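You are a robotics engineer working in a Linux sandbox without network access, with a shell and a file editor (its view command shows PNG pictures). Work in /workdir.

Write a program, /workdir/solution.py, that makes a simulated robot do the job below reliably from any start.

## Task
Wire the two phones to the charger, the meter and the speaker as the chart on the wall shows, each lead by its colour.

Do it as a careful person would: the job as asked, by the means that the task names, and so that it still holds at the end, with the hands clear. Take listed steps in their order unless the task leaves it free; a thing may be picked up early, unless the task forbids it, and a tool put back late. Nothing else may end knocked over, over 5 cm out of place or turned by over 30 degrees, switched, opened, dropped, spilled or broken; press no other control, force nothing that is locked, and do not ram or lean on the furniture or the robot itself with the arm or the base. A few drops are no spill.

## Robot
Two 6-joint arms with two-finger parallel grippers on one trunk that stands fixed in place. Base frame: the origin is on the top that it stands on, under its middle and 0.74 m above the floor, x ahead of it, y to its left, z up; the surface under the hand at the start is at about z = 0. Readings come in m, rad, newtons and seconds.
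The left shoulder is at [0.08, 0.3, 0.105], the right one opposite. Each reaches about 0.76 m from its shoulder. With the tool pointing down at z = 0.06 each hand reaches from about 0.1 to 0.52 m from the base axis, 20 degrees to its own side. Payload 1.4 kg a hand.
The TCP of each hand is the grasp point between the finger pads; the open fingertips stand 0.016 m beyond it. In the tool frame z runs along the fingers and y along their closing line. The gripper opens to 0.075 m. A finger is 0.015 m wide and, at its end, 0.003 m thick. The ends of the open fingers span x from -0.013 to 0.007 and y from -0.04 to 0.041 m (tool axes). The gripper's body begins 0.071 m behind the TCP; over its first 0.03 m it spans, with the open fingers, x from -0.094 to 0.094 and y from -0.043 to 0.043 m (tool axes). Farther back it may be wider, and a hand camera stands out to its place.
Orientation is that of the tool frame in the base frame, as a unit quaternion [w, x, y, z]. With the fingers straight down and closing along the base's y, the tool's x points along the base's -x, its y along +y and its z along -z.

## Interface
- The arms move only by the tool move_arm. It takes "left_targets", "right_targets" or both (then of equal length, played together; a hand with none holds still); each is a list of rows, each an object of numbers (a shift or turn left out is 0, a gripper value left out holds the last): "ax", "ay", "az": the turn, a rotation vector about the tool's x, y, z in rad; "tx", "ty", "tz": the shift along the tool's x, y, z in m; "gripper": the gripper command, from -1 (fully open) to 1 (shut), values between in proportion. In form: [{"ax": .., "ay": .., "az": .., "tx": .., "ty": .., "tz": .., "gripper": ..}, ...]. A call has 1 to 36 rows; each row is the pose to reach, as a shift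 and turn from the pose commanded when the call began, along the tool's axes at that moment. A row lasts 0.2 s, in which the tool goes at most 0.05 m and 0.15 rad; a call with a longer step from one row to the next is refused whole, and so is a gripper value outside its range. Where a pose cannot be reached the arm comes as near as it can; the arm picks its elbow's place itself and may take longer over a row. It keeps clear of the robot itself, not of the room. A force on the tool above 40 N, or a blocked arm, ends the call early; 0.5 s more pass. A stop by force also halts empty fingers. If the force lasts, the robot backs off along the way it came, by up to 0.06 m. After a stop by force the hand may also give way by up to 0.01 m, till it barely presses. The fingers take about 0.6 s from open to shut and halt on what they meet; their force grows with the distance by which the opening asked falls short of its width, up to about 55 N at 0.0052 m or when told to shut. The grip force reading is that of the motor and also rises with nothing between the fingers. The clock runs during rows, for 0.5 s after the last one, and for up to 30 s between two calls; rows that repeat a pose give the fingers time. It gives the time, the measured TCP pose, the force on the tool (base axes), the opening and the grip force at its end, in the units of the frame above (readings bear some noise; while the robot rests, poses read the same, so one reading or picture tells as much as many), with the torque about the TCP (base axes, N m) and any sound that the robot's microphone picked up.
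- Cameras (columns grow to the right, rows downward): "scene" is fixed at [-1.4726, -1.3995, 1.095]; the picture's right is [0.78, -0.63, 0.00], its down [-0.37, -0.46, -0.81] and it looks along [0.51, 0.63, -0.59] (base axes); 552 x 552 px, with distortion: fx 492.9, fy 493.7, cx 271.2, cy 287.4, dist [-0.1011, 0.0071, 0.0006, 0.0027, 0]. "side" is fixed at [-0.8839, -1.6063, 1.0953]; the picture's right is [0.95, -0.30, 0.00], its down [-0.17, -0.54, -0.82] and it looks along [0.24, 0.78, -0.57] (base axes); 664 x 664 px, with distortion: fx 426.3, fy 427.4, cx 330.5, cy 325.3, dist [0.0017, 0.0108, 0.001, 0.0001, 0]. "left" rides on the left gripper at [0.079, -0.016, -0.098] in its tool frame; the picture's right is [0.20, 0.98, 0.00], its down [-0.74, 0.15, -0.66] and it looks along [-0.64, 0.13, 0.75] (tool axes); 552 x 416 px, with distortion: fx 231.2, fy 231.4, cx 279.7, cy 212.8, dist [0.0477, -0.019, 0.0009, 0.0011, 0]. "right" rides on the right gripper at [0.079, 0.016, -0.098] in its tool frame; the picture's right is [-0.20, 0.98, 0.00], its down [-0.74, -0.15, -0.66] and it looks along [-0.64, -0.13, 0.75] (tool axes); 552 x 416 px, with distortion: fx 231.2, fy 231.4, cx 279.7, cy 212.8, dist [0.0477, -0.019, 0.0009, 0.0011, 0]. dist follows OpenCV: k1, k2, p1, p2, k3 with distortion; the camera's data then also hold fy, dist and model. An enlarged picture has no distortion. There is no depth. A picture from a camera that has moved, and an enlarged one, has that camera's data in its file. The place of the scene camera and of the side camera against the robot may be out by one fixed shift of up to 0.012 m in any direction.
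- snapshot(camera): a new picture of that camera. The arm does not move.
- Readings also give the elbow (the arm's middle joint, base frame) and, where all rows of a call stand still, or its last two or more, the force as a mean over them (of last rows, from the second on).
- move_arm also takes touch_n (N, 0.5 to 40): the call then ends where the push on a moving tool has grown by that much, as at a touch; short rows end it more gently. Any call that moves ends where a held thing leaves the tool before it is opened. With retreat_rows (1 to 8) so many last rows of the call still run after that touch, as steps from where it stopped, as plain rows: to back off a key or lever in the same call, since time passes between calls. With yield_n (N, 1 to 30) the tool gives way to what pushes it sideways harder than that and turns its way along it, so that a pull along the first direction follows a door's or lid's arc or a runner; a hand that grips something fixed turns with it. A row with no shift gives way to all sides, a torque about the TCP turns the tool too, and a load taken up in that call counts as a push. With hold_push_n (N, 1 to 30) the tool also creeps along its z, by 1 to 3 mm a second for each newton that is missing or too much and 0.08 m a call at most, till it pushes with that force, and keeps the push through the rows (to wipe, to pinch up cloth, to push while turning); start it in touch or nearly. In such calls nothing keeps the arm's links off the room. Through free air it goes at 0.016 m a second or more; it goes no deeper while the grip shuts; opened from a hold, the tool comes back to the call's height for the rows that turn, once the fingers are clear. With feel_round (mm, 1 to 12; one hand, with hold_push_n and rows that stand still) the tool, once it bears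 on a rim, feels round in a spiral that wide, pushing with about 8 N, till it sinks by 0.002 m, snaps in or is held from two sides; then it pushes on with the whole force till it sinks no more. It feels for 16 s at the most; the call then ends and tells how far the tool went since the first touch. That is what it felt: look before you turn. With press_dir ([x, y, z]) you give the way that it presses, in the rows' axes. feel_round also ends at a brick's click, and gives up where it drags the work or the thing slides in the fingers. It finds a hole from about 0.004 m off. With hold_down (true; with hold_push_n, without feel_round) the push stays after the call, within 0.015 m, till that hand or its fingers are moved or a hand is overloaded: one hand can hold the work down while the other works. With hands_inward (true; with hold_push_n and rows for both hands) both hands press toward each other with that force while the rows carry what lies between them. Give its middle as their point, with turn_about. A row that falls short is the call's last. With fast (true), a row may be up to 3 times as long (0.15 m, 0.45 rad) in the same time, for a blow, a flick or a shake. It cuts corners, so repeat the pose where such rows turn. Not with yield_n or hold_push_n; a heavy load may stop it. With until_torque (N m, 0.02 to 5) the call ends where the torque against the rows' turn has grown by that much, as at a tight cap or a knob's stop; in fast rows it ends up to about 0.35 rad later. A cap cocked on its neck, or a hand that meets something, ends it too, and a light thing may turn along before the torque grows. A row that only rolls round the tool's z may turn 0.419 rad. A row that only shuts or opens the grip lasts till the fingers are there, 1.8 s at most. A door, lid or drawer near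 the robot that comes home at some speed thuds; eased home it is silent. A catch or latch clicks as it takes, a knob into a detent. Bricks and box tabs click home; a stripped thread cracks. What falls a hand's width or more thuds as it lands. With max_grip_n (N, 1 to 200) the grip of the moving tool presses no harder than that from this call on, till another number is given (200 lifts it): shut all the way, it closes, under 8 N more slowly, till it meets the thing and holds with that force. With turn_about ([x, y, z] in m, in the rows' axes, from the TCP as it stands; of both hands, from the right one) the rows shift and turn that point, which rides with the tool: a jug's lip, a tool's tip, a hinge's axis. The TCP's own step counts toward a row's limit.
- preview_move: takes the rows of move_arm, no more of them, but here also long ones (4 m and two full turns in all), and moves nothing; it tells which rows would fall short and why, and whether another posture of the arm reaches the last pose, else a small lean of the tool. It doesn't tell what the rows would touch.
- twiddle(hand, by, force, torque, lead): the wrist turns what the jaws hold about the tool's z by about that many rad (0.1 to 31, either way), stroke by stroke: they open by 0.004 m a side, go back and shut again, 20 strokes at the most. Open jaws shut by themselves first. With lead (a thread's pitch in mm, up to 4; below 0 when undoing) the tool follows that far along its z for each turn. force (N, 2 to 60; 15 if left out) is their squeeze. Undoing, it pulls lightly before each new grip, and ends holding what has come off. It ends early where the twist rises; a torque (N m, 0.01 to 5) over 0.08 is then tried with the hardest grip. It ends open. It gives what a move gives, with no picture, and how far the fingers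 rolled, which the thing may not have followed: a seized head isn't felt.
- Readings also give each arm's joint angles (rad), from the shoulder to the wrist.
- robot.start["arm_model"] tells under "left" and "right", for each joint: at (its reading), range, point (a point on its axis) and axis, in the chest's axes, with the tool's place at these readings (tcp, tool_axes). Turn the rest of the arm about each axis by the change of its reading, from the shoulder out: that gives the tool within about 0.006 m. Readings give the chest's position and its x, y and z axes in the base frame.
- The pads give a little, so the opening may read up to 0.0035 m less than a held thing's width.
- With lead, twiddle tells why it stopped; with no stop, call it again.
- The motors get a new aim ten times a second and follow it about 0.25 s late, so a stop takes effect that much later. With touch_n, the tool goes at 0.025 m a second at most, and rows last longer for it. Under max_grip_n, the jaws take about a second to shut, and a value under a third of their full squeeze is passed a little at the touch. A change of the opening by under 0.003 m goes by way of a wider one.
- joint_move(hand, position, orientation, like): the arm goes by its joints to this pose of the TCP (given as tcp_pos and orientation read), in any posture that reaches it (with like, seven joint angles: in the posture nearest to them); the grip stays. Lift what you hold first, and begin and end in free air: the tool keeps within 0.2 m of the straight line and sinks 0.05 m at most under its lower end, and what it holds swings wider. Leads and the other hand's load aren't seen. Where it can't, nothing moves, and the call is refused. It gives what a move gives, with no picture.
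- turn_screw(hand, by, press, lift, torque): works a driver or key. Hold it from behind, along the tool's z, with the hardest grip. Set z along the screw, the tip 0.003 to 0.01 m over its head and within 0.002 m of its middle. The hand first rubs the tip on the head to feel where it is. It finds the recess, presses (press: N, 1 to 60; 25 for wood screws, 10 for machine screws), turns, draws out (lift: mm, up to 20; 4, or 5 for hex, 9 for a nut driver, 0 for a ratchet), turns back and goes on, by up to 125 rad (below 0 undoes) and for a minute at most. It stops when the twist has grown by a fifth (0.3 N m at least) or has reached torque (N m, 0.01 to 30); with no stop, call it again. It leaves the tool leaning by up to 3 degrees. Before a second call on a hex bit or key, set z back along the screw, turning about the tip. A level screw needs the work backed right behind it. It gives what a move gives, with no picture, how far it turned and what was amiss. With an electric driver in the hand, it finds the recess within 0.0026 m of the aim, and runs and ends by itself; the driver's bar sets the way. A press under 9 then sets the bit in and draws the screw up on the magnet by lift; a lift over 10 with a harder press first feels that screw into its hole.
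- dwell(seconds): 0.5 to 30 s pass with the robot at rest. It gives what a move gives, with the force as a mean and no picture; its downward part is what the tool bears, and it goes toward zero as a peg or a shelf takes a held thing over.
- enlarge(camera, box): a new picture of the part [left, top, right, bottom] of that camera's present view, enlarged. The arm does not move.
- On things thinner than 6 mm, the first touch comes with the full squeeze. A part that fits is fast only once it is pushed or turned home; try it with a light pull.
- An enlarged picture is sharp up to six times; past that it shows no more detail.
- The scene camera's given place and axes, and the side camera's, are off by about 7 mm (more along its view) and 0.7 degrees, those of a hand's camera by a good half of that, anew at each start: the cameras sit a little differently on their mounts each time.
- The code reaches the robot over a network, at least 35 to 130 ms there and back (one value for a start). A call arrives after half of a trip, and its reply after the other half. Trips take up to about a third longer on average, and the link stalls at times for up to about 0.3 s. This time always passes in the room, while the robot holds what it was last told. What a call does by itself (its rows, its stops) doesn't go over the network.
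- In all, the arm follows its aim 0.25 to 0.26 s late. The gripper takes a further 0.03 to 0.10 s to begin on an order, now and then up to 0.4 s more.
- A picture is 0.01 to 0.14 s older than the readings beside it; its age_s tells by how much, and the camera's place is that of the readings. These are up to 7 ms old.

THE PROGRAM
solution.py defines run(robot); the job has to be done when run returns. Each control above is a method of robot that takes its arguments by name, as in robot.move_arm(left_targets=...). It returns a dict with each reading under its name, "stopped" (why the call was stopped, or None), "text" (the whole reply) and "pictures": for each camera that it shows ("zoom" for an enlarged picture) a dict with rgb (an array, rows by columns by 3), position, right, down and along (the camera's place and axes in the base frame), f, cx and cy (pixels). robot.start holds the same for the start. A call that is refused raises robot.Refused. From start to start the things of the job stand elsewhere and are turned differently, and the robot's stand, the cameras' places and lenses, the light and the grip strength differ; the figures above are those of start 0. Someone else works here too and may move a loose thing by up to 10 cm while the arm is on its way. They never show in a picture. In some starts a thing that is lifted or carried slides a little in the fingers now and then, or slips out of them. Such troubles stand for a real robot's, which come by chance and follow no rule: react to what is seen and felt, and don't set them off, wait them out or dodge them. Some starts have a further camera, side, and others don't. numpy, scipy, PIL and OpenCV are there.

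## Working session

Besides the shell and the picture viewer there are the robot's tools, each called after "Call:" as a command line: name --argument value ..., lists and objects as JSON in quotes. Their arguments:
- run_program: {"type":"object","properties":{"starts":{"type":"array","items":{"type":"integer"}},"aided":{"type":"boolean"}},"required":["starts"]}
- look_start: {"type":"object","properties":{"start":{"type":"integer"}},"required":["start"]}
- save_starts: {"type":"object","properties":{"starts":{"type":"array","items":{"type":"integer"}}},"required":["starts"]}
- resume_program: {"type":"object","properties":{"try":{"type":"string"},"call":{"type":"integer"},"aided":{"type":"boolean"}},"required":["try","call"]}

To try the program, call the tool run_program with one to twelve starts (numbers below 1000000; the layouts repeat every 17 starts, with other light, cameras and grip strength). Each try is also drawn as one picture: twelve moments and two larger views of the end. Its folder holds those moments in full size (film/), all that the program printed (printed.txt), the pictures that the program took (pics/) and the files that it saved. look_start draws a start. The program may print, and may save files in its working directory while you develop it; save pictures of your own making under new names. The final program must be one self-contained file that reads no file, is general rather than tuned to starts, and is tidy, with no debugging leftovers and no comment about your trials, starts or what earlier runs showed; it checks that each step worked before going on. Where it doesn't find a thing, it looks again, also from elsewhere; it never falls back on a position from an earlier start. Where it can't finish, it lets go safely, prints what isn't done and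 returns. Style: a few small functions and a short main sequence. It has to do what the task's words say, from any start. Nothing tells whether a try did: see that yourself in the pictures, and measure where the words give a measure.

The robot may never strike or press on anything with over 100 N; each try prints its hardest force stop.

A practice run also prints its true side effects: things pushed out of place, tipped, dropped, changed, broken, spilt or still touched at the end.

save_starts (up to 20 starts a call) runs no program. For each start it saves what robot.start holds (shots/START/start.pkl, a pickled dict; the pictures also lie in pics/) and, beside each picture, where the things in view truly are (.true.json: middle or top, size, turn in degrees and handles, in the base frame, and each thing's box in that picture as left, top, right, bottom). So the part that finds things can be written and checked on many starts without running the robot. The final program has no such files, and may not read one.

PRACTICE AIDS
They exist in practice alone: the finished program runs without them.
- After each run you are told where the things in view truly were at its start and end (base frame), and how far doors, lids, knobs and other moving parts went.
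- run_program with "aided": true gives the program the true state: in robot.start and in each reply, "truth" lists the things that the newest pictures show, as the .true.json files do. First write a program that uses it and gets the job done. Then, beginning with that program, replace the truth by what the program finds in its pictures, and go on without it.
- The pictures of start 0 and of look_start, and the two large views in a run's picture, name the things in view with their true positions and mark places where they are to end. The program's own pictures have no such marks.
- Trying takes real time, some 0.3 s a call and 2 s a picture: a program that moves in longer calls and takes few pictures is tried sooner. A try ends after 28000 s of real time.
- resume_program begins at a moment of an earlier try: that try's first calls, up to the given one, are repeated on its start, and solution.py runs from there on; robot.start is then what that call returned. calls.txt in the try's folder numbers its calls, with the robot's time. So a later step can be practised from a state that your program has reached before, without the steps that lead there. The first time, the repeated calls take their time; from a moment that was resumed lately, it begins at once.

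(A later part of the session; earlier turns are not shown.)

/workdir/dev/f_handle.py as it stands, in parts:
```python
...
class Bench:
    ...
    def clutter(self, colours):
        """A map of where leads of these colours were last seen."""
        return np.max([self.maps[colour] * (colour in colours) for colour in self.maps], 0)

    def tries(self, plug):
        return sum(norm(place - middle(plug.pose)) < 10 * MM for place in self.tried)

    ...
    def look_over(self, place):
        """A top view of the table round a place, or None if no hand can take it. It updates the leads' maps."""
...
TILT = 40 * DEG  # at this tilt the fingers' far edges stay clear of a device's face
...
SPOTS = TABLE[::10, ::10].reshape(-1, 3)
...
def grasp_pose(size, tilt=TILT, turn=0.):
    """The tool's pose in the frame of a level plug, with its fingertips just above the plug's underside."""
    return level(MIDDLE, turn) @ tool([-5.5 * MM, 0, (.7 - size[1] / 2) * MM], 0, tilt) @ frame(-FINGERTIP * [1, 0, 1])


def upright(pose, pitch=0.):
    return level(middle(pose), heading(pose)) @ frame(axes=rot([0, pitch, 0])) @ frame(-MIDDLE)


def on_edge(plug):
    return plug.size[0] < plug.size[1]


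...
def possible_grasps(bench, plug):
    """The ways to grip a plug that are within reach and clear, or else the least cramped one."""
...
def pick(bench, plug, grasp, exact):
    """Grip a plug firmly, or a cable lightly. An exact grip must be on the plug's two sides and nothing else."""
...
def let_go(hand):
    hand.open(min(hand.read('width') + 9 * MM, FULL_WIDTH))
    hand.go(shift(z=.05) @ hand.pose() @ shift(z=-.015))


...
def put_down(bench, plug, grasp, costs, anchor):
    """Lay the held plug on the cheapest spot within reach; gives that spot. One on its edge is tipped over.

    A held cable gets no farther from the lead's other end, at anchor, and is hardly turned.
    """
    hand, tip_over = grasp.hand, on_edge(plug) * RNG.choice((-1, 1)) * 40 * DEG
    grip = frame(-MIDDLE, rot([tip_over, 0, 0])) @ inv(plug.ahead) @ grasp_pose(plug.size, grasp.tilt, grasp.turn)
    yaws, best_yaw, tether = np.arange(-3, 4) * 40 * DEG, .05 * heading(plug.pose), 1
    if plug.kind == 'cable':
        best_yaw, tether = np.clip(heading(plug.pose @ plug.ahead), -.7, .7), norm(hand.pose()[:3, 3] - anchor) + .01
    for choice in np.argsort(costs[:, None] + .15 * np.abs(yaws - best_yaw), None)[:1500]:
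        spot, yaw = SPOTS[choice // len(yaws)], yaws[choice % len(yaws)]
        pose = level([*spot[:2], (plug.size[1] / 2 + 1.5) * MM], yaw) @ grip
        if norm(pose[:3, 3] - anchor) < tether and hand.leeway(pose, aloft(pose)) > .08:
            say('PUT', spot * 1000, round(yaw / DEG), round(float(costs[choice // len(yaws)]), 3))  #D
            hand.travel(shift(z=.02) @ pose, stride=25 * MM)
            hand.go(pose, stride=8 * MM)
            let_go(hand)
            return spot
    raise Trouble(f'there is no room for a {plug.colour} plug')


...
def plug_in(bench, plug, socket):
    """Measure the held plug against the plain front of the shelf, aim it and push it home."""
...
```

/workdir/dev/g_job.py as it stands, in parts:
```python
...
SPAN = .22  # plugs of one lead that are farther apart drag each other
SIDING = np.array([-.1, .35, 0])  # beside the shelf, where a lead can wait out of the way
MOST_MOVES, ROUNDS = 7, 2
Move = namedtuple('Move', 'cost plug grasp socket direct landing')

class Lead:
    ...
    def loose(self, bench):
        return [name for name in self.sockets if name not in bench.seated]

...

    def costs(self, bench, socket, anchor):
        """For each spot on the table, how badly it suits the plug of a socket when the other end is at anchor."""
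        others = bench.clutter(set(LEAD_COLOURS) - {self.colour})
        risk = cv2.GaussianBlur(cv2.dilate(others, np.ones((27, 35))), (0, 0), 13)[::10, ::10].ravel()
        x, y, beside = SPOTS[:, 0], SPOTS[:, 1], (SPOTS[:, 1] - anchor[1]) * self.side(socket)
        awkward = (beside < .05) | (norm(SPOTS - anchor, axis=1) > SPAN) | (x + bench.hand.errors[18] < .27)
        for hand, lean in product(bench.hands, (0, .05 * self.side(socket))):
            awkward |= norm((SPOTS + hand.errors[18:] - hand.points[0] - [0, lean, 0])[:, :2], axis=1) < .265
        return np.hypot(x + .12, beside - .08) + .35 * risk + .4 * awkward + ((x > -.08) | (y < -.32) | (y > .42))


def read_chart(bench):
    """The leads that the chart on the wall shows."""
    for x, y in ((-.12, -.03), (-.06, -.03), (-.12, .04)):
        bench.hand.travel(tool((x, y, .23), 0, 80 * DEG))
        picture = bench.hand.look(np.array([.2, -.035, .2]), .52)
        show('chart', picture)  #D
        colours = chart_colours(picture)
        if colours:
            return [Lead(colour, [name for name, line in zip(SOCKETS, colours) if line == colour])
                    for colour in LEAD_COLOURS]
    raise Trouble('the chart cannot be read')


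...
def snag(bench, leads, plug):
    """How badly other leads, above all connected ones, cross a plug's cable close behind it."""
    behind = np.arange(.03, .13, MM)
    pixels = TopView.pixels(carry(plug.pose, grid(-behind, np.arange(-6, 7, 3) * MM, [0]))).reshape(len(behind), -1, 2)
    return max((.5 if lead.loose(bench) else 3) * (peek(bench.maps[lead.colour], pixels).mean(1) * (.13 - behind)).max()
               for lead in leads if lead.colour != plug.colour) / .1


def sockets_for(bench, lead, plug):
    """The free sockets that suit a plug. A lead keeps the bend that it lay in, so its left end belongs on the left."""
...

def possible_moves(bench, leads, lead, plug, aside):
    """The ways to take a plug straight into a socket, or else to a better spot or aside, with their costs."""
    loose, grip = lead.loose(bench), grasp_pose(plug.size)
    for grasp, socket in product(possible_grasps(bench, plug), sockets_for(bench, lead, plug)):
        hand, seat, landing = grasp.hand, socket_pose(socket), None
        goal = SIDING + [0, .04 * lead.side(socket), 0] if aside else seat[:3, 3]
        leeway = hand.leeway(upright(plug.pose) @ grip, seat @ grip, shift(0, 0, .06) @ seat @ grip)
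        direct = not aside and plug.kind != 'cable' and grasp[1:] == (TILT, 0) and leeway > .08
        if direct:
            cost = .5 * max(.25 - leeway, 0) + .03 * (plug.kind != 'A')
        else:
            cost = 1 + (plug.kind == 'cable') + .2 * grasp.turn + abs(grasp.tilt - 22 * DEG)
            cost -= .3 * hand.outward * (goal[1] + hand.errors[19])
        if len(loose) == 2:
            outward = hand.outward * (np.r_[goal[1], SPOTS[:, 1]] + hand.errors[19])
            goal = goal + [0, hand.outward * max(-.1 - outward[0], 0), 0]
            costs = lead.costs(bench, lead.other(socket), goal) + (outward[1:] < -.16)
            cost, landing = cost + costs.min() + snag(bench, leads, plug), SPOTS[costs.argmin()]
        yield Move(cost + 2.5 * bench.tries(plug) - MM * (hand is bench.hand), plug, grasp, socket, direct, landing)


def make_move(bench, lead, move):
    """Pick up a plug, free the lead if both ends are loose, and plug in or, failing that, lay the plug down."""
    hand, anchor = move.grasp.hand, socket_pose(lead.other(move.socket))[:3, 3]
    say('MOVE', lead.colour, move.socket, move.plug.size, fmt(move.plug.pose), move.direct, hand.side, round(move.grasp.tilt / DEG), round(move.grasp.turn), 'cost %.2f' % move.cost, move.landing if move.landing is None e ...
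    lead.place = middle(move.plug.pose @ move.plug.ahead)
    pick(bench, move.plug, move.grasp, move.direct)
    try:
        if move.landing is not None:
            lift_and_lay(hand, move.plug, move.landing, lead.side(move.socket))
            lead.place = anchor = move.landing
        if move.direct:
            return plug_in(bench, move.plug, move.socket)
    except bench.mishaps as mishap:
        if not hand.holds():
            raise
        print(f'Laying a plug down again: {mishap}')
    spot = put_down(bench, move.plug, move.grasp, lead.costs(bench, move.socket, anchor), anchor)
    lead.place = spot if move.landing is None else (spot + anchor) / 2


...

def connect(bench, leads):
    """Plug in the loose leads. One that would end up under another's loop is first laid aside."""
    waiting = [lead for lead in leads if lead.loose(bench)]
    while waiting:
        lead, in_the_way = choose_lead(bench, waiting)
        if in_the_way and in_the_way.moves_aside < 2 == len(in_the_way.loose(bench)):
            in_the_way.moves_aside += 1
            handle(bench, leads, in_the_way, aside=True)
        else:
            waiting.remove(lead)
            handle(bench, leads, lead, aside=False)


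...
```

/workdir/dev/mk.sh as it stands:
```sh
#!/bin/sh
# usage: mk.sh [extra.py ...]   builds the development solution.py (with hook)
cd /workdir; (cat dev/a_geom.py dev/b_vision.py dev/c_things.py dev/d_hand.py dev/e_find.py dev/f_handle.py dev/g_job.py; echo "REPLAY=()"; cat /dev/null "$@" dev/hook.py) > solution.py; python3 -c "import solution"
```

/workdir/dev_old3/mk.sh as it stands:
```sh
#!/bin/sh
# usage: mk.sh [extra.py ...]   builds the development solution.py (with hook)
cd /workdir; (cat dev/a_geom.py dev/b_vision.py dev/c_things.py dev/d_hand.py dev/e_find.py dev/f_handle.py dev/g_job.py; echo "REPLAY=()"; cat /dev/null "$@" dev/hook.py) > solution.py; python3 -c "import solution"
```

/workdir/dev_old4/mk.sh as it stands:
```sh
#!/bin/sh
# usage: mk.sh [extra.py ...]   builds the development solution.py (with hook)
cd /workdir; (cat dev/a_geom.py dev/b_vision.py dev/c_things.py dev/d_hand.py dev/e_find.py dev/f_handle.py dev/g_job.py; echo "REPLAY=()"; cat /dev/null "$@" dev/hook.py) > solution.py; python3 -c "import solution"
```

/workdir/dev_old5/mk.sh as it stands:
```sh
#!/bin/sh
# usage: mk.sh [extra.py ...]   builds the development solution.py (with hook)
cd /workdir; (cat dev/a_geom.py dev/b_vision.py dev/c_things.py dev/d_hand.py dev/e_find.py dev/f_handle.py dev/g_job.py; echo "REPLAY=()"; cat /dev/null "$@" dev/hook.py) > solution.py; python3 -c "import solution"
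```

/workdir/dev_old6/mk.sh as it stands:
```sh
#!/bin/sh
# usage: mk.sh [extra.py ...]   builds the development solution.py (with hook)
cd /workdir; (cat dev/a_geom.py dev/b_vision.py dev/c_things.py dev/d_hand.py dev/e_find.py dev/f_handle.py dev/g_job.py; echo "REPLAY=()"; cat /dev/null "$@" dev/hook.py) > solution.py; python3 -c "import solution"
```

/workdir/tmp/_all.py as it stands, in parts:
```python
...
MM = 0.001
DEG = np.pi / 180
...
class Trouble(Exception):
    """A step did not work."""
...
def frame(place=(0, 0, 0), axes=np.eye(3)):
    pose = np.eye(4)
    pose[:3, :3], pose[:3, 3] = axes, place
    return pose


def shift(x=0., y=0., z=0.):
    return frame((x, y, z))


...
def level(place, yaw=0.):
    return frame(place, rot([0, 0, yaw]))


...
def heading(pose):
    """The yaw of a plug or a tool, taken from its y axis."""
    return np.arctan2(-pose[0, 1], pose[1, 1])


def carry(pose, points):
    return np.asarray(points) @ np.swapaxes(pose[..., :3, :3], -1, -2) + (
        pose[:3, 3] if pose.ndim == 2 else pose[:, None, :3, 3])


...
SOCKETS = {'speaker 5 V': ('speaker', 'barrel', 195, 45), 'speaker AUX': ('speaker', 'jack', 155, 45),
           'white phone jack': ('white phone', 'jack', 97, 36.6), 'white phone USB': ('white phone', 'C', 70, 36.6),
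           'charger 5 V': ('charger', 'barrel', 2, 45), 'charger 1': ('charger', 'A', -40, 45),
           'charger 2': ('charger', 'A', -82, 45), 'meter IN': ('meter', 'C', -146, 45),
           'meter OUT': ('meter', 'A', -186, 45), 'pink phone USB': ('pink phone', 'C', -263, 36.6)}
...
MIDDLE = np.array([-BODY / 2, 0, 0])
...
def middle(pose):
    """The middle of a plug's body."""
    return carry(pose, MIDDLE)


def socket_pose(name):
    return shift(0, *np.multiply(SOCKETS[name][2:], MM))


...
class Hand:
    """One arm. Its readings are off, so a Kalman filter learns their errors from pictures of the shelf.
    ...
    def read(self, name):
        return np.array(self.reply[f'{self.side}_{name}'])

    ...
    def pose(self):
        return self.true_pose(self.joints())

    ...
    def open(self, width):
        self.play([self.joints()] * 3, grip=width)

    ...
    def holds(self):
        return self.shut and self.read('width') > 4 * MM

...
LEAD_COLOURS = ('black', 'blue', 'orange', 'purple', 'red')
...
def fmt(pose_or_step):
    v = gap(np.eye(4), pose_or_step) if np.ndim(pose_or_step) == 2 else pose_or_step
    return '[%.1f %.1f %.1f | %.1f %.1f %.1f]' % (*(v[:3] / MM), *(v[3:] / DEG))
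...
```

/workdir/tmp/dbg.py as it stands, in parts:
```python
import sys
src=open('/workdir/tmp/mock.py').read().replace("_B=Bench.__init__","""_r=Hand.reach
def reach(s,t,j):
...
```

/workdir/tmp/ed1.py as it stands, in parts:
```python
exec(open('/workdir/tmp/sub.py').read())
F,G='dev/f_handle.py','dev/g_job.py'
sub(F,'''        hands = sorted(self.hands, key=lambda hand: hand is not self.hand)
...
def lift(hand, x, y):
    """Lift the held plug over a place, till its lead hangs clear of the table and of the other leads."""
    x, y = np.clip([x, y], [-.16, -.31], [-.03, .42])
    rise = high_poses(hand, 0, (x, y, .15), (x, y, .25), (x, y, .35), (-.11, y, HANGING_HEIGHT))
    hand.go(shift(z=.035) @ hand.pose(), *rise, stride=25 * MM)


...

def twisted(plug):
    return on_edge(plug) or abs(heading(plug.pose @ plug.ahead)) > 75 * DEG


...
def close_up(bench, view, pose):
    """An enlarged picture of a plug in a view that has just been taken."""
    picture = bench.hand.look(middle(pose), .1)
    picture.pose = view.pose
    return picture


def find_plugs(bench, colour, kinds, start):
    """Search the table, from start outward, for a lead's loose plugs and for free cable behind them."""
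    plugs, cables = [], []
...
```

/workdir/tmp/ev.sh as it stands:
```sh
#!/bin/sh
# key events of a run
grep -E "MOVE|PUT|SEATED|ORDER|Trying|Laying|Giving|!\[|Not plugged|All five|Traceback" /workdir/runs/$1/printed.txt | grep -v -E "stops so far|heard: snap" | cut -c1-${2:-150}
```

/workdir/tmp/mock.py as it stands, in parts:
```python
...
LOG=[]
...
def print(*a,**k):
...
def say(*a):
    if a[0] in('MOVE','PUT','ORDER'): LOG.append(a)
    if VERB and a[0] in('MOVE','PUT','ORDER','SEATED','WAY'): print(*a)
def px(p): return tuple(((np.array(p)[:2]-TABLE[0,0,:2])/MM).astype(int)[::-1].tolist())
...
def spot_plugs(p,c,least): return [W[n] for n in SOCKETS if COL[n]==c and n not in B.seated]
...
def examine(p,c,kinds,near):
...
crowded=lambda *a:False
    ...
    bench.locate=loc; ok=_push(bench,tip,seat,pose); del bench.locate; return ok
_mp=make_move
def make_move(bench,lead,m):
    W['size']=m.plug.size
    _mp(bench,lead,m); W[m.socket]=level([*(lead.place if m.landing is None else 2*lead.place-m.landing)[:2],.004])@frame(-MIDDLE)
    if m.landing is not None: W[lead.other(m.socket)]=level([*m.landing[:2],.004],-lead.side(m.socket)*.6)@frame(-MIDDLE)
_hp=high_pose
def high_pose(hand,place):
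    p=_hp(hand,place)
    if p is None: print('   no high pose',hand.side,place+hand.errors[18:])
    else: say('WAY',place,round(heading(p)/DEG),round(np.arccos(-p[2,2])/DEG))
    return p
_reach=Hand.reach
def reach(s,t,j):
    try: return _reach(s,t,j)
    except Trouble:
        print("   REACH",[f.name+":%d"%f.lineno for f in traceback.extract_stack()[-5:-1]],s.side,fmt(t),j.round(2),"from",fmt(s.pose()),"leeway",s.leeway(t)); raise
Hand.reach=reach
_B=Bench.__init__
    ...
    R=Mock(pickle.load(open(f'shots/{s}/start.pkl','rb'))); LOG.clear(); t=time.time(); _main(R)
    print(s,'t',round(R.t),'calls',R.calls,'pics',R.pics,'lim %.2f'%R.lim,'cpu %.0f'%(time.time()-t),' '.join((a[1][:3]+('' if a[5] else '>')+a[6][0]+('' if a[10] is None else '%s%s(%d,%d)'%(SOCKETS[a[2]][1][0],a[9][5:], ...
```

```bash
cd /workdir; cat > tmp/sub.py <<'E'
def sub(f,a,b):
    f='/workdir/dev/'+f.split('/')[-1]
    s=open(f).read(); assert s.count(a)==1,(f,a,s.count(a)); open(f,'w').write(s.replace(a,b))
def between(f,a,b,new):
    f='/workdir/dev/'+f.split('/')[-1]
    s=open(f).read(); i=s.index(a); j=s.index(b,i+1); open(f,'w').write(s[:i]+new+s[j:])
E
python3 tmp/ed1.py; cat > tmp/ed2.py <<'E'
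exec(open('/workdir/tmp/sub.py').read())
F,G='dev/f_handle.py','dev/g_job.py'
sub(G,"'cost plug grasp socket direct landing')","'cost plug grasp socket direct goal')")
between(G,'    def costs(self','def read_chart','''    def costs(self, bench, hand, side, anchor):
        """For each spot on the table, how badly it suits a plug that belongs to one side of its other end's place."""
        others = bench.clutter(set(LEAD_COLOURS) - {self.colour})
        risk = cv2.GaussianBlur(cv2.dilate(others, np.ones((27, 35))), (0, 0), 13)[::10, ::10].ravel()
        (x, y, _), beside, from_base = SPOTS.T, (SPOTS[:, 1] - anchor[1]) * side, SPOTS + hand.errors[18:]
        barred = (x > -.08) | (y < -.32) | (y > .42) | (hand.outward * from_base[:, 1] < -.16)
        awkward = (beside < .05) | (norm(SPOTS - anchor, axis=1) > SPAN) | (from_base[:, 0] < .27)
        for arm, lean in product(bench.hands, (0, .05 * side)):
            awkward |= norm((from_base - arm.points[0] - [0, lean, 0])[:, :2], axis=1) < .265
        return np.hypot(x + .12, beside - .08) + .35 * risk + .4 * awkward + barred


''')
between(G,'def possible_moves','def connect','''def possible_moves(bench, leads, lead, plug, aside):
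    """The ways to take a plug straight into a socket, or else to a better spot or aside, with their costs.

    A move with a goal lifts the whole lead. Only a plain grip does that, as others would kink the cable.
    """
    both_loose, grip = len(lead.loose(bench)) == 2, grasp_pose(plug.size)
    for grasp, socket in product(possible_grasps(bench, plug), sockets_for(bench, lead, plug)):
        hand, seat, side = grasp.hand, socket_pose(socket), lead.side(socket)
        goal = SIDING + [0, .04 * side, 0] if aside else seat[:3, 3]
        outward = hand.outward * (goal[1] + hand.errors[19])
        leeway = hand.leeway(upright(plug.pose) @ grip, seat @ grip, shift(0, 0, .06) @ seat @ grip)
        plain = plug.kind != 'cable' and not on_edge(plug) and not grasp.turn
        direct = plain and not aside and grasp.tilt == TILT and leeway > .08
        if direct:
            cost = .5 * max(.25 - leeway, 0) + .03 * (plug.kind != 'A')
        else:
            cost = 1 + .8 * (not plain) + .5 * (plug.kind == 'cable') + abs(grasp.tilt - 22 * DEG) - .3 * outward
        cost += both_loose * snag(bench, leads, plug) + 2.5 * bench.tries(plug) - MM * (hand is bench.hand)
        if both_loose and plain:
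            goal = goal + [0, hand.outward * max(-.1 - outward, 0), 0]
            yield Move(cost + lead.costs(bench, hand, -side, goal).min(), plug, grasp, socket, direct, goal)
        else:
            yield Move(cost, plug, grasp, socket, direct, None)


def lay_out(bench, lead, move):
    """Lift a lead clear and lay it down, till its other plug lies ready; gives that one's spot and the side drawn to.

    The held plug first goes forward, so that cables that cross its own slide off behind it.
    A lead that curls up is upside down, and is laid the other way round.
    """
    hand, side, spoilt = move.grasp.hand, lead.side(move.socket), 0
    sizes, over = sizes_of([SOCKETS[lead.other(move.socket)][1]]), carry(move.plug.pose, [.1, 0, 0])
    for tries_left in range(4, -1, -1):
        landing = SPOTS[np.argmin(lead.costs(bench, hand, -side, move.goal) + spoilt)]
        lift(hand, *over[:2])
        lay(hand, landing, side)
        plug, free = see_landed(bench, lead.colour, sizes, landing, side)
        say('LAID', side, landing[:2] * 1000, plug and (plug.size, fmt(plug.pose)), free)  #D
        straight = plug and not twisted(plug)
        if straight and free or not tries_left:
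            return landing, side
        spoilt += .2 * (norm(SPOTS - landing, axis=1) < .025)
        side, over = side if straight else -side, hand.pose()[:3, 3]


def make_move(bench, lead, move):
    """Pick up a plug, lay its lead out if that is due, and plug in or, failing that, lay the plug down.

    A plug that is twisted by its connected end is laid down on the other side of that.
    """
    plug, hand, side, other = move.plug, move.grasp.hand, lead.side(move.socket), lead.other(move.socket)
    say('MOVE', lead.colour, move.socket, move.plug.size, fmt(move.plug.pose), move.direct, hand.side, round(move.grasp.tilt / DEG), round(move.grasp.turn), 'cost %.2f' % move.cost, move.goal if move.goal is None else move.goal[:2] * 1000, hand.reply['clock'])  #D
    lead.place = middle(plug.pose @ plug.ahead)
    anchor = lead.place - [0, side * .08, 0]
    if other in bench.seated:
        anchor = socket_pose(other)[:3, 3]
        side = 1 if (lead.place[1] > anchor[1]) != twisted(plug) else -1
    pick(bench, plug, move.grasp, move.direct)
    try:
        if move.goal is not None:
            anchor, side = lay_out(bench, lead, move)
            lead.place = anchor
        if move.direct:
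            return plug_in(bench, plug, move.socket)
    except bench.mishaps as mishap:
        if not hand.holds():
            raise
        print(f'Laying a plug down again: {mishap}')
    spot = put_down(bench, plug, move.grasp, lead.costs(bench, hand, side, anchor), anchor)
    lead.place = spot if other in bench.seated else (spot + anchor) / 2


def handle(bench, leads, lead, aside):
    """Make the cheapest move with a lead, again and again, till it has been laid aside or both ends are in."""
    for _ in range(MOST_MOVES):
        try:
            plugs = find_plugs(bench, lead.colour, [SOCKETS[name][1] for name in lead.loose(bench)], lead.place)
            moves = [move for plug in plugs for move in possible_moves(bench, leads, lead, plug, aside)]
            if not moves:
                raise Trouble(f'the {lead.colour} lead is out of reach')
            make_move(bench, lead, move := min(moves, key=lambda move: move.cost))
        except bench.mishaps as mishap:
            print(f'Trying again: {mishap}')
            with suppress(*bench.mishaps):
                let_go(bench.hand)
            continue
        if aside and move.goal is not None or not lead.loose(bench):
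            return


''')
sub(F,'''def twisted(plug):
''','''def see_landed(bench, colour, sizes, landing, side):
    """The plug that has been laid on a spot, if it is to be seen from where the lead is held, and if it lies free."""
    view = bench.look_over(landing + [0, side * .09, 0])
    for guess in spot_plugs(view, colour, .55) if view else ():
        if norm(middle(guess) - landing) < .08:
            picture = close_up(bench, view, guess)
            if plug := examine(picture, colour, sizes, middle(guess)):
                return plug, not crowded(picture, plug)
    return None, False


def twisted(plug):
''')
sub(F,"""        best_yaw, tether = np.clip(heading(plug.pose @ plug.ahead), -.7, .7), norm(hand.pose()[:3, 3] - anchor) + .01
""","""        best_yaw = np.clip(heading(plug.pose @ plug.ahead), -.7, .7)
        tether = max(norm(hand.pose()[:3, 3] - anchor) + .01, .2)
""")
E
python3 tmp/ed2.py; python3 - <<'E'
s=open('/workdir/tmp/mock.py').read()
a=s.index('_mp=make_move'); b=s.index('_reach=Hand.reach')
s=s[:a]+'''_mp=make_move
def make_move(bench,lead,m):
    W['size']=m.plug.size; W['m']=(lead,m)
    _mp(bench,lead,m); W[m.socket]=level([*W.get('spot',(0,0))[:2],.004])@frame(-MIDDLE)
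_pd=put_down
def put_down(*a):
    W['spot']=_pd(*a); return W['spot']
_lay=lay
def lay(hand,landing,side):
    _lay(hand,landing,side); lead,m=W['m']; W[lead.other(m.socket)]=level([*landing[:2],.004],-side*.6)@frame(-MIDDLE); LOG.append(('LAY',landing*1000))
_hp=high_poses
def high_poses(hand,side,*places):
    p=_hp(hand,side,*places)
    if len(p)<len(places): print('   no high pose',hand.side,side,np.array(places)+hand.errors[18:])
    say('WAY',side,[(round(heading(q)/DEG),round(np.arccos(-q[2,2])/DEG)) for q in p])
    return p
'''+s[b:]
s=s.replace("'%s%s(%d,%d)'%(SOCKETS[a[2]][1][0],a[9][5:],*a[10])","'%s%s'%(SOCKETS[a[2]][1][0],a[9][5:])").replace("if a[0]=='PUT' else '|'","if a[0]=='PUT' else '<%d,%d>'%tuple(a[1][:2]) if a[0]=='LAY' else '|'")
s=s.replace("'SEATED','WAY')","'SEATED','WAY','LAID')")
open('/workdir/tmp/mock.py','w').write(s)
E
time python3 tmp/mock.py 12 | cut -c1-200
```

```text
ORDER purple {'black': ['orange'], 'blue': ['orange', 'purple', 'red'], 'orange': ['purple'], 'purple': [], 'red': ['black', 'orange']}
MOVE purple meter OUT (16, 9) [-150.9 -38.7 5.0 | 0.0 0.0 15.3] True right 40 0 cost 0.00 [   0. -186.] 53
WAY 0 [(52, 40), (52, 40), (52, 60), (58, 80)]
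WAY 1 [(74, 85)]
WAY 1 [(78, 80)]
WAY 1 [(78, 70), (95, 40), (100, 40)]
LAID 1 [-120. -270.] ((13, 8), '[-109.3 -277.3 4.0 | 0.0 0.0 -34.4]') True
SEATED meter OUT
MOVE purple pink phone USB (13, 8) [-109.3 -277.3 4.0 | 0.0 0.0 -34.4] True right 40 0 cost 0.03 None 95
SEATED pink phone USB
ORDER orange {'black': ['orange'], 'blue': ['orange', 'red'], 'orange': [], 'red': ['black', 'orange']}
MOVE orange meter IN (13, 8) [-136.8 60.0 5.0 | 0.0 0.0 -12.7] True left 40 0 cost 0.13 [   0. -146.] 129
WAY 0 [(-27, 40), (-27, 40), (-27, 45), (-34, 65)]
WAY -1 [(-94, 80)]
WAY -1 [(-97, 80)]
WAY -1 [(-97, 65), (-109, 45), (-112, 40)]
LAID -1 [-120.  -70.] ((16, 9), '[-109.3 -62.7 4.0 | 0.0 0.0 34.4]') True
SEATED meter IN
MOVE orange charger 2 (16, 9) [-109.3 -62.7 4.0 | 0.0 0.0 34.4] True left 40 0 cost -0.00 None 171
SEATED charger 2
ORDER black {'black': [], 'blue': ['red'], 'red': ['black']}
MOVE black white phone jack (10, 10) [-69.3 113.6 5.0 | 0.0 0.0 2.5] True left 40 0 cost 0.06 [ 0. 97.] 209
WAY 0 [(-14, 40), (-14, 40), (-14, 45), (-19, 65)]
WAY -1 [(-51, 85)]
WAY -1 [(-55, 80)]
WAY -1 [(-55, 70), (-75, 40), (-80, 40)]
LAID -1 [-90. 170.] ((10, 10), '[-79.3 177.3 4.0 | 0.0 0.0 34.4]') True
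SEATED white phone jack
MOVE black speaker AUX (10, 10) [-79.3 177.3 4.0 | 0.0 0.0 34.4] True left 40 0 cost 0.03 None 250
SEATED speaker AUX
ORDER red {'blue': ['red'], 'red': []}
MOVE red charger 5 V (11, 11) [-66.6 12.2 5.0 | 0.0 0.0 -13.2] True right 40 0 cost 0.07 [ 0. -0.] 286
WAY 0 [(50, 40), (50, 45), (50, 60), (58, 80)]
WAY -1 [(18, 90)]
WAY -1 [(15, 100)]
WAY -1 [(15, 85), (14, 45), (15, 40)]
LAID -1 [-120.   50.] ((11, 11), '[-109.3 57.3 4.0 | 0.0 0.0 34.4]') True
SEATED charger 5 V
MOVE red speaker 5 V (11, 11) [-109.3 57.3 4.0 | 0.0 0.0 34.4] True left 40 0 cost 0.03 None 342
SEATED speaker 5 V
ORDER blue {'blue': []}
MOVE blue charger 1 (16, 9) [-200.9 -223.6 5.0 | 0.0 0.0 -13.8] True right 40 0 cost 0.02 [  0. -40.] 378
WAY 0 [(31, 40), (31, 40), (31, 45), (32, 65)]
WAY -1 [(18, 90)]
WAY -1 [(15, 100)]
WAY -1 [(15, 85), (14, 45), (15, 40)]
LAID -1 [-120.   50.] ((13, 8), '[-109.3 57.3 4.0 | 0.0 0.0 34.4]') True
SEATED charger 1
MOVE blue white phone USB (13, 8) [-109.3 57.3 4.0 | 0.0 0.0 34.4] True left 40 0 cost 0.03 None 424
SEATED white phone USB
12 t 448 calls 192 pics 123 lim 0.02 cpu 19 | purrA0.00 <-120,-270> purr | oralC0.13 <-120,-70> oral | blalj0.06 <-90,170> blal | redrb0.07 <-120,50> redl | blurA0.02 <-120,50> blul
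real	0m19.879s
user	0m19.889s
sys	0m0.329s
```

```bash
cd /workdir; sh dev/mk.sh; sed -i 's/MOVE|PUT/MOVE|LAID|PUT/' tmp/ev.sh
```

```text
(no output)
```

Call:
run_program --starts '[63,58,34,42]'

```text
start 63: the program ran to its end; ended at 1270 s after 751 calls; force stops 0; side effects: none; picture: runs/023_start63/film.png
truly, at the start (base frame, m): black lead middle [0.227, 0.231, 0.002]; black plug middle [0.316, 0.272, 0.005], turned -66.0 degrees; black plug middle [0.341, 0.226, 0.005], turned -62.0 degrees; orange lead middle [0.186, 0.21, 0.006]; red lead middle [0.24, 0.166, 0.004]; red plug middle [0.339, 0.163, 0.006], turned -108.0 degrees; red plug middle [0.338, 0.117, 0.006], turned -109.0 degrees; purple lead middle [0.157, 0.004, 0.003]; purple plug middle [0.254, 0.057, 0.005], turned -74.0 degrees; blue lead middle [0.106, -0.069, 0.003]; blue plug middle [0.203, -0.118, 0.005], turned -104.0 degrees; test speaker middle [0.449, 0.275, 0.066], turned -90.0 degrees; guide disc middle [0.41, -0.335, 0.009], turned -90.0 degrees; lock knob middle [0.315, -0.38, 0.009], turned -90.0 degrees; white phone middle [0.481, 0.178, 0.038], turned -90.0 degrees; pink phone middle [0.481, -0.163, 0.038], turned -90.0 degrees
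truly, at the end (base frame, m): black lead middle [0.306, 0.25, 0.02]; black plug middle [0.404, 0.255, 0.046], turned -90.0 degrees; black plug middle [0.403, 0.198, 0.037], turned -90.0 degrees; orange lead middle [0.33, -0.026, 0.035]; red lead middle [0.31, 0.203, 0.027]; red plug middle [0.401, 0.295, 0.046], turned -90.0 degrees; red plug middle [0.401, 0.104, 0.046], turned -93.0 degrees; purple lead middle [0.303, -0.12, 0.02]; purple plug middle [0.401, -0.086, 0.046], turned -90.0 degrees; purple plug middle [0.4, -0.163, 0.038], turned -90.0 degrees; blue lead middle [0.311, 0.135, 0.015]; blue plug middle [0.398, 0.066, 0.045], turned -108.0 degrees; green swivel cap middle [0.258, -0.376, 0.007], turned -90.0 degrees; lock knob middle [0.315, -0.38, 0.009], turned -90.0 degrees; purple swivel cap middle [0.258, -0.328, 0.007], turned -90.0 degrees; red swivel cap middle [0.258, -0.28, 0.007], turned -90.0 degrees
                                                                                                                                                                                                                                                                                                                                                                                                                                                                                                                                                                                                                                                                                                                                                                                                                                                                                                                                                                                                                                                                                                                                                                                                                                                                                                                                                                                                                                                                                                                 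                                                                                                                                                                                                                                                                                                                                                                                                                                                                                                                                                                                                                                                                                                                                                                                                                                                                                                                                                                                                                                                                                 .

start 58: the program ran to its end; ended at 1202 s after 669 calls; force stops 0; side effects: none; picture: runs/023_start58/film.png
truly, at the start (base frame, m): black lead middle [0.193, 0.275, 0.003]; black plug middle [0.301, 0.287, 0.005], turned -99.0 degrees; orange lead middle [0.299, 0.226, 0.002]; orange plug middle [0.404, 0.235, 0.005], turned -100.0 degrees; orange plug middle [0.394, 0.182, 0.004], turned -100.0 degrees; red lead middle [0.283, 0.055, 0.003]; red plug middle [0.365, 0.121, 0.006], turned -68.0 degrees; red plug middle [0.39, 0.072, 0.006], turned -67.0 degrees; purple lead middle [0.26, 0.03, 0.003]; purple plug middle [0.362, 0.013, 0.005], turned -112.0 degrees; purple plug middle [0.342, -0.037, 0.004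], turned -111.0 degrees; blue lead middle [0.285, -0.111, 0.002]; blue plug middle [0.387, -0.089, 0.004], turned -93.0 degrees; blue plug middle [0.385, -0.143, 0.005], turned -93.0 degrees; test speaker middle [0.499, 0.325, 0.066], turned -90.0 degrees; lock knob middle [0.365, -0.33, 0.009], turned -90.0 degrees
truly, at the end (base frame, m): black lead middle [0.361, 0.287, 0.02]; black plug middle [0.453, 0.247, 0.038], turned -90.0 degrees; orange lead middle [0.354, 0.042, 0.022]; orange plug middle [0.452, 0.068, 0.046], turned -90.0 degrees; orange plug middle [0.45, 0.004, 0.046], turned -90.0 degrees; red lead middle [0.362, 0.248, 0.023]; red plug middle [0.452, 0.344, 0.046], turned -89.0 degrees; red plug middle [0.452, 0.152, 0.046], turned -91.0 degrees; purple lead middle [0.358, -0.057, 0.019]; purple plug middle [0.452, -0.036, 0.046], turned -90.0 degrees; purple plug middle [0.45, -0.113, 0.038], turned -90.0 degrees; blue lead middle [0.353, 0.167, 0.021]; blue plug middle [0.45, 0.22, 0.038], turned -90.0 degrees; blue plug middle [0.452, 0.11, 0.046], turned -90.0 degrees; orange swivel cap middle [0.26, -0.326, 0.007], turned -90.0 degrees; green swivel cap middle [0.308, -0.326, 0.007], turned -90.0 degrees
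                                                                                                                                                                                                                                                                                                                                                                                                                                                                                                                                                                                                                                                                                                                                                                                                                                                                                                                                                                                                                                                                                                                                                                                                                                                                                                                                                                                                                                                                                                                                                                                                                                                                                                                                                                                                                                                                                                                                                                                                                                                                                                                                                                                                                                                                                                                                                                                                                                                                                                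                                                                                                  .

start 34: the program ran to its end; ended at 1301 s after 697 calls; force stops 0; side effects: none; picture: runs/023_start34/film.png
truly, at the start (base frame, m): black lead middle [0.278, 0.228, 0.002]; black plug middle [0.386, 0.232, 0.005], turned -102.0 degrees; black plug middle [0.374, 0.179, 0.005], turned -102.0 degrees; orange lead middle [0.263, 0.038, 0.002]; orange plug middle [0.35, 0.099, 0.005], turned -70.0 degrees; orange plug middle [0.367, 0.047, 0.004], turned -70.0 degrees; red lead middle [0.308, -0.079, 0.003]; red plug middle [0.396, -0.019, 0.006], turned -72.0 degrees; red plug middle [0.413, -0.07, 0.006], turned -72.0 degrees; purple lead middle [0.187, -0.07, 0.002]; purple plug middle [0.288, -0.037, 0.005], turned -86.0 degrees; purple plug middle [0.29, -0.091, 0.004], turned -86.0 degrees; blue lead middle [0.271, -0.258, 0.002]; blue plug middle [0.375, -0.25, 0.004], turned -101.0 degrees; blue plug middle [0.367, -0.303, 0.005], turned -101.0 degrees; pink phone middle [0.531, -0.263, 0.038], turned -90.0 degrees
truly, at the end (base frame, m): black lead middle [0.353, 0.123, 0.02]; black plug middle [0.454, 0.155, 0.046], turned -90.0 degrees; black plug middle [0.454, 0.097, 0.038], turned -90.0 degrees; orange lead middle [0.357, -0.103, 0.019]; orange plug middle [0.451, -0.082, 0.046], turned -90.0 degrees; orange plug middle [0.45, -0.146, 0.046], turned -90.0 degrees; red lead middle [0.362, 0.095, 0.025]; red plug middle [0.452, 0.195, 0.046], turned -89.0 degrees; red plug middle [0.452, 0.002, 0.046], turned -91.0 degrees; purple lead middle [0.383, -0.251, 0.016]; purple plug middle [0.451, -0.187, 0.046],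 turned -89.0 degrees; purple plug middle [0.45, -0.263, 0.038], turned -90.0 degrees; blue lead middle [0.354, 0.015, 0.02]; blue plug middle [0.45, 0.07, 0.038], turned -90.0 degrees; blue plug middle [0.451, -0.04, 0.046], turned -90.0 degrees; blue swivel cap middle [0.26, -0.428, 0.007], turned -90.0 degrees
                                                                                                                                                                                                                                                                                                                                                                                                                                                                                                                                                                                                                                                                                                                                                                                                                                                                                                                                                                                                                                                                                                                                                                                                                                                                                                                                                                                                                                                                                                                                                                                                                                                                                                                                                                                                                                                                                                                                                                                                                                                                                                                                                                     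                                                                                                                                                                                                                                                                                                                                                                                                                             .

start 42: the program ran to its end; ended at 1498 s after 851 calls; force stops 0; side effects: none; picture: runs/023_start42/film.png
truly, at the start (base frame, m): black lead middle [0.283, 0.241, 0.002]; black plug middle [0.388, 0.266, 0.005], turned -91.0 degrees; black plug middle [0.387, 0.212, 0.005], turned -91.0 degrees; orange lead middle [0.271, 0.151, 0.002]; orange plug middle [0.376, 0.166, 0.005], turned -97.0 degrees; orange plug middle [0.369, 0.112, 0.004], turned -97.0 degrees; red lead middle [0.291, -0.025, 0.003]; purple lead middle [0.286, -0.079, 0.003]; purple plug middle [0.389, -0.099, 0.005], turned -108.0 degrees; purple plug middle [0.369, -0.138, 0.004], turned -112.0 degrees; blue lead middle [0.325, -0.278, 0.002]; blue plug middle [0.421, -0.237, 0.004], turned -82.0 degrees; blue plug middle [0.43, -0.291, 0.005], turned -82.0 degrees; test speaker middle [0.499, 0.225, 0.066], turned -90.0 degrees; guide disc middle [0.46, -0.385, 0.009], turned -90.0 degrees; lock knob middle [0.365, -0.43, 0.009], turned -90.0 degrees
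truly, at the end (base frame, m): black lead middle [0.352, 0.176, 0.02]; black plug middle [0.454, 0.205, 0.046], turned -90.0 degrees; black plug middle [0.454, 0.147, 0.038], turned -90.0 degrees; orange lead middle [0.354, -0.067, 0.022]; orange plug middle [0.451, -0.032, 0.046], turned -90.0 degrees; orange plug middle [0.45, -0.096, 0.046], turned -90.0 degrees; red lead middle [0.363, 0.152, 0.029]; purple lead middle [0.354, -0.166, 0.02]; purple plug middle [0.451, -0.136, 0.046], turned -90.0 degrees; purple plug middle [0.45, -0.213, 0.037], turned -90.0 degrees; blue lead middle [0.352, 0.041, 0.018]; blue plug middle [0.362, -0.023, 0.014], turned -174.0 degrees; blue plug middle [0.451, 0.01, 0.046], turned -90.0 degrees; bench charger middle [0.509, 0.01, 0.052], turned -90.0 degrees; charge meter middle [0.494, -0.116, 0.052], turned -90.0 degrees; orange swivel cap middle [0.26, -0.426, 0.007], turned -90.0 degrees
.1 | -1.3 -2.7 -78.8] 0.2
[846]   examine blue (13, 8) [-69.5 -54.5 3.4 | -0.6 0.4 -78.5] 0.24
[846]   examine blue (8, 13) [-61.0 -51.4 7.9 | -0.8 -1.9 -78.6] 0.17
[848]   shelf 0 0.82 258 [0.5 -0.7 -0.1 | -0.1 -0.1 -0.2]
[849]   examine blue (13, 8) [-109.0 -83.8 1.8 | 7.0 3.3 -138.9] 0.38
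[849]   examine blue (8, 13) [-109.5 -83.0 6.7 | 13.4 -44.0 -137.4] 0.71
[849] MOVE blue white phone USB (8, 13) [-109.5 -83.0 6.7 | 13.4 -44.0 -137.4] False left 22 3 cost 1.76 None 1492.9
[851]   examine blue (8, 13) [-105.6 -82.6 7.2 | -0.6 7.5 -101.7] 0.22
Trying again: a blue plug is no longer where it was
Traceback (most recent call last):
  File "solution.py", line 1305, in handle
    make_move(bench, lead, move := min(moves, key=lambda move: move.cost))
    ~~~~~~~~~^^^^^^^^^^^^^^^^^^^^^^^^^^^^^^^^^^^^^^^^^^^^^^^^^^^^^^^^^^^^^
  File "solution.py", line 1282, in make_move
    pick(bench, plug, move.grasp, move.direct)
    ~~~~^^^^^^^^^^^^^^^^^^^^^^^^^^^^^^^^^^^^^^
  File "solution.py", line 944, in pick
    grip = look_close(bench, plug) @ grasp_pose(plug.size, grasp.tilt, grasp.turn)
           ~~~~~~~~~~^^^^^^^^^^^^^
  File "solution.py", line 931, in look_close
    raise Trouble(f'a {plug.colour} plug is no longer where it was')
<run_path>.Trouble: a blue plug is no longer where it was

During handling of the above exception, another exception occurred:

Traceback (most recent call last):
  File "solution.py", line 1411, in run
    try: _main(REC)
         ~~~~~^^^^^
  File "solution.py", line 1351, in run
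    connect(bench, leads)
    ~~~~~~~^^^^^^^^^^^^^^
  File "solution.py", line 1325, in connect
    handle(bench, leads, lead, aside=False)
    ~~~~~~^^^^^^^^^^^^^^^^^^^^^^^^^^^^^^^^^
  File "solution.py", line 1309, in handle
    let_go(bench.hand)
    ~~~~~~^^^^^^^^^^^^
  File "solution.py", line 961, in let_go
    hand.open(min(hand.read('width') + 9 * MM, FULL_WIDTH))
    ~~~~~~~~~^^^^^^^^^^^^^^^^^^^^^^^^^^^^^^^^^^^^^^^^^^^^^^
  File "solution.py", line 546, in open
    self.play([self.joints()] * 3, grip=width)
    ~~~~~~~~~^^^^^^^^^^^^^^^^^^^^^^^^^^^^^^^^^
  File "solution.py", line 540, in play
    self.reply = self.robot.move_arm(**{f'{self.side}_targets': rows}, **options)
                 ~~~~~~~~~~~~~~~~~~~^^^^^^^^^^^^^^^^^^^^^^^^^^^^^^^^^^^^^^^^^^^^^
  File "solution.py", line 1372, in call
    if len(s.log) > 850: raise RuntimeError('development cap')
                         ^^^^^^^^^^^^^^^^^^^^^^^^^^^^^^^^^^^^^
RuntimeError: development cap
```

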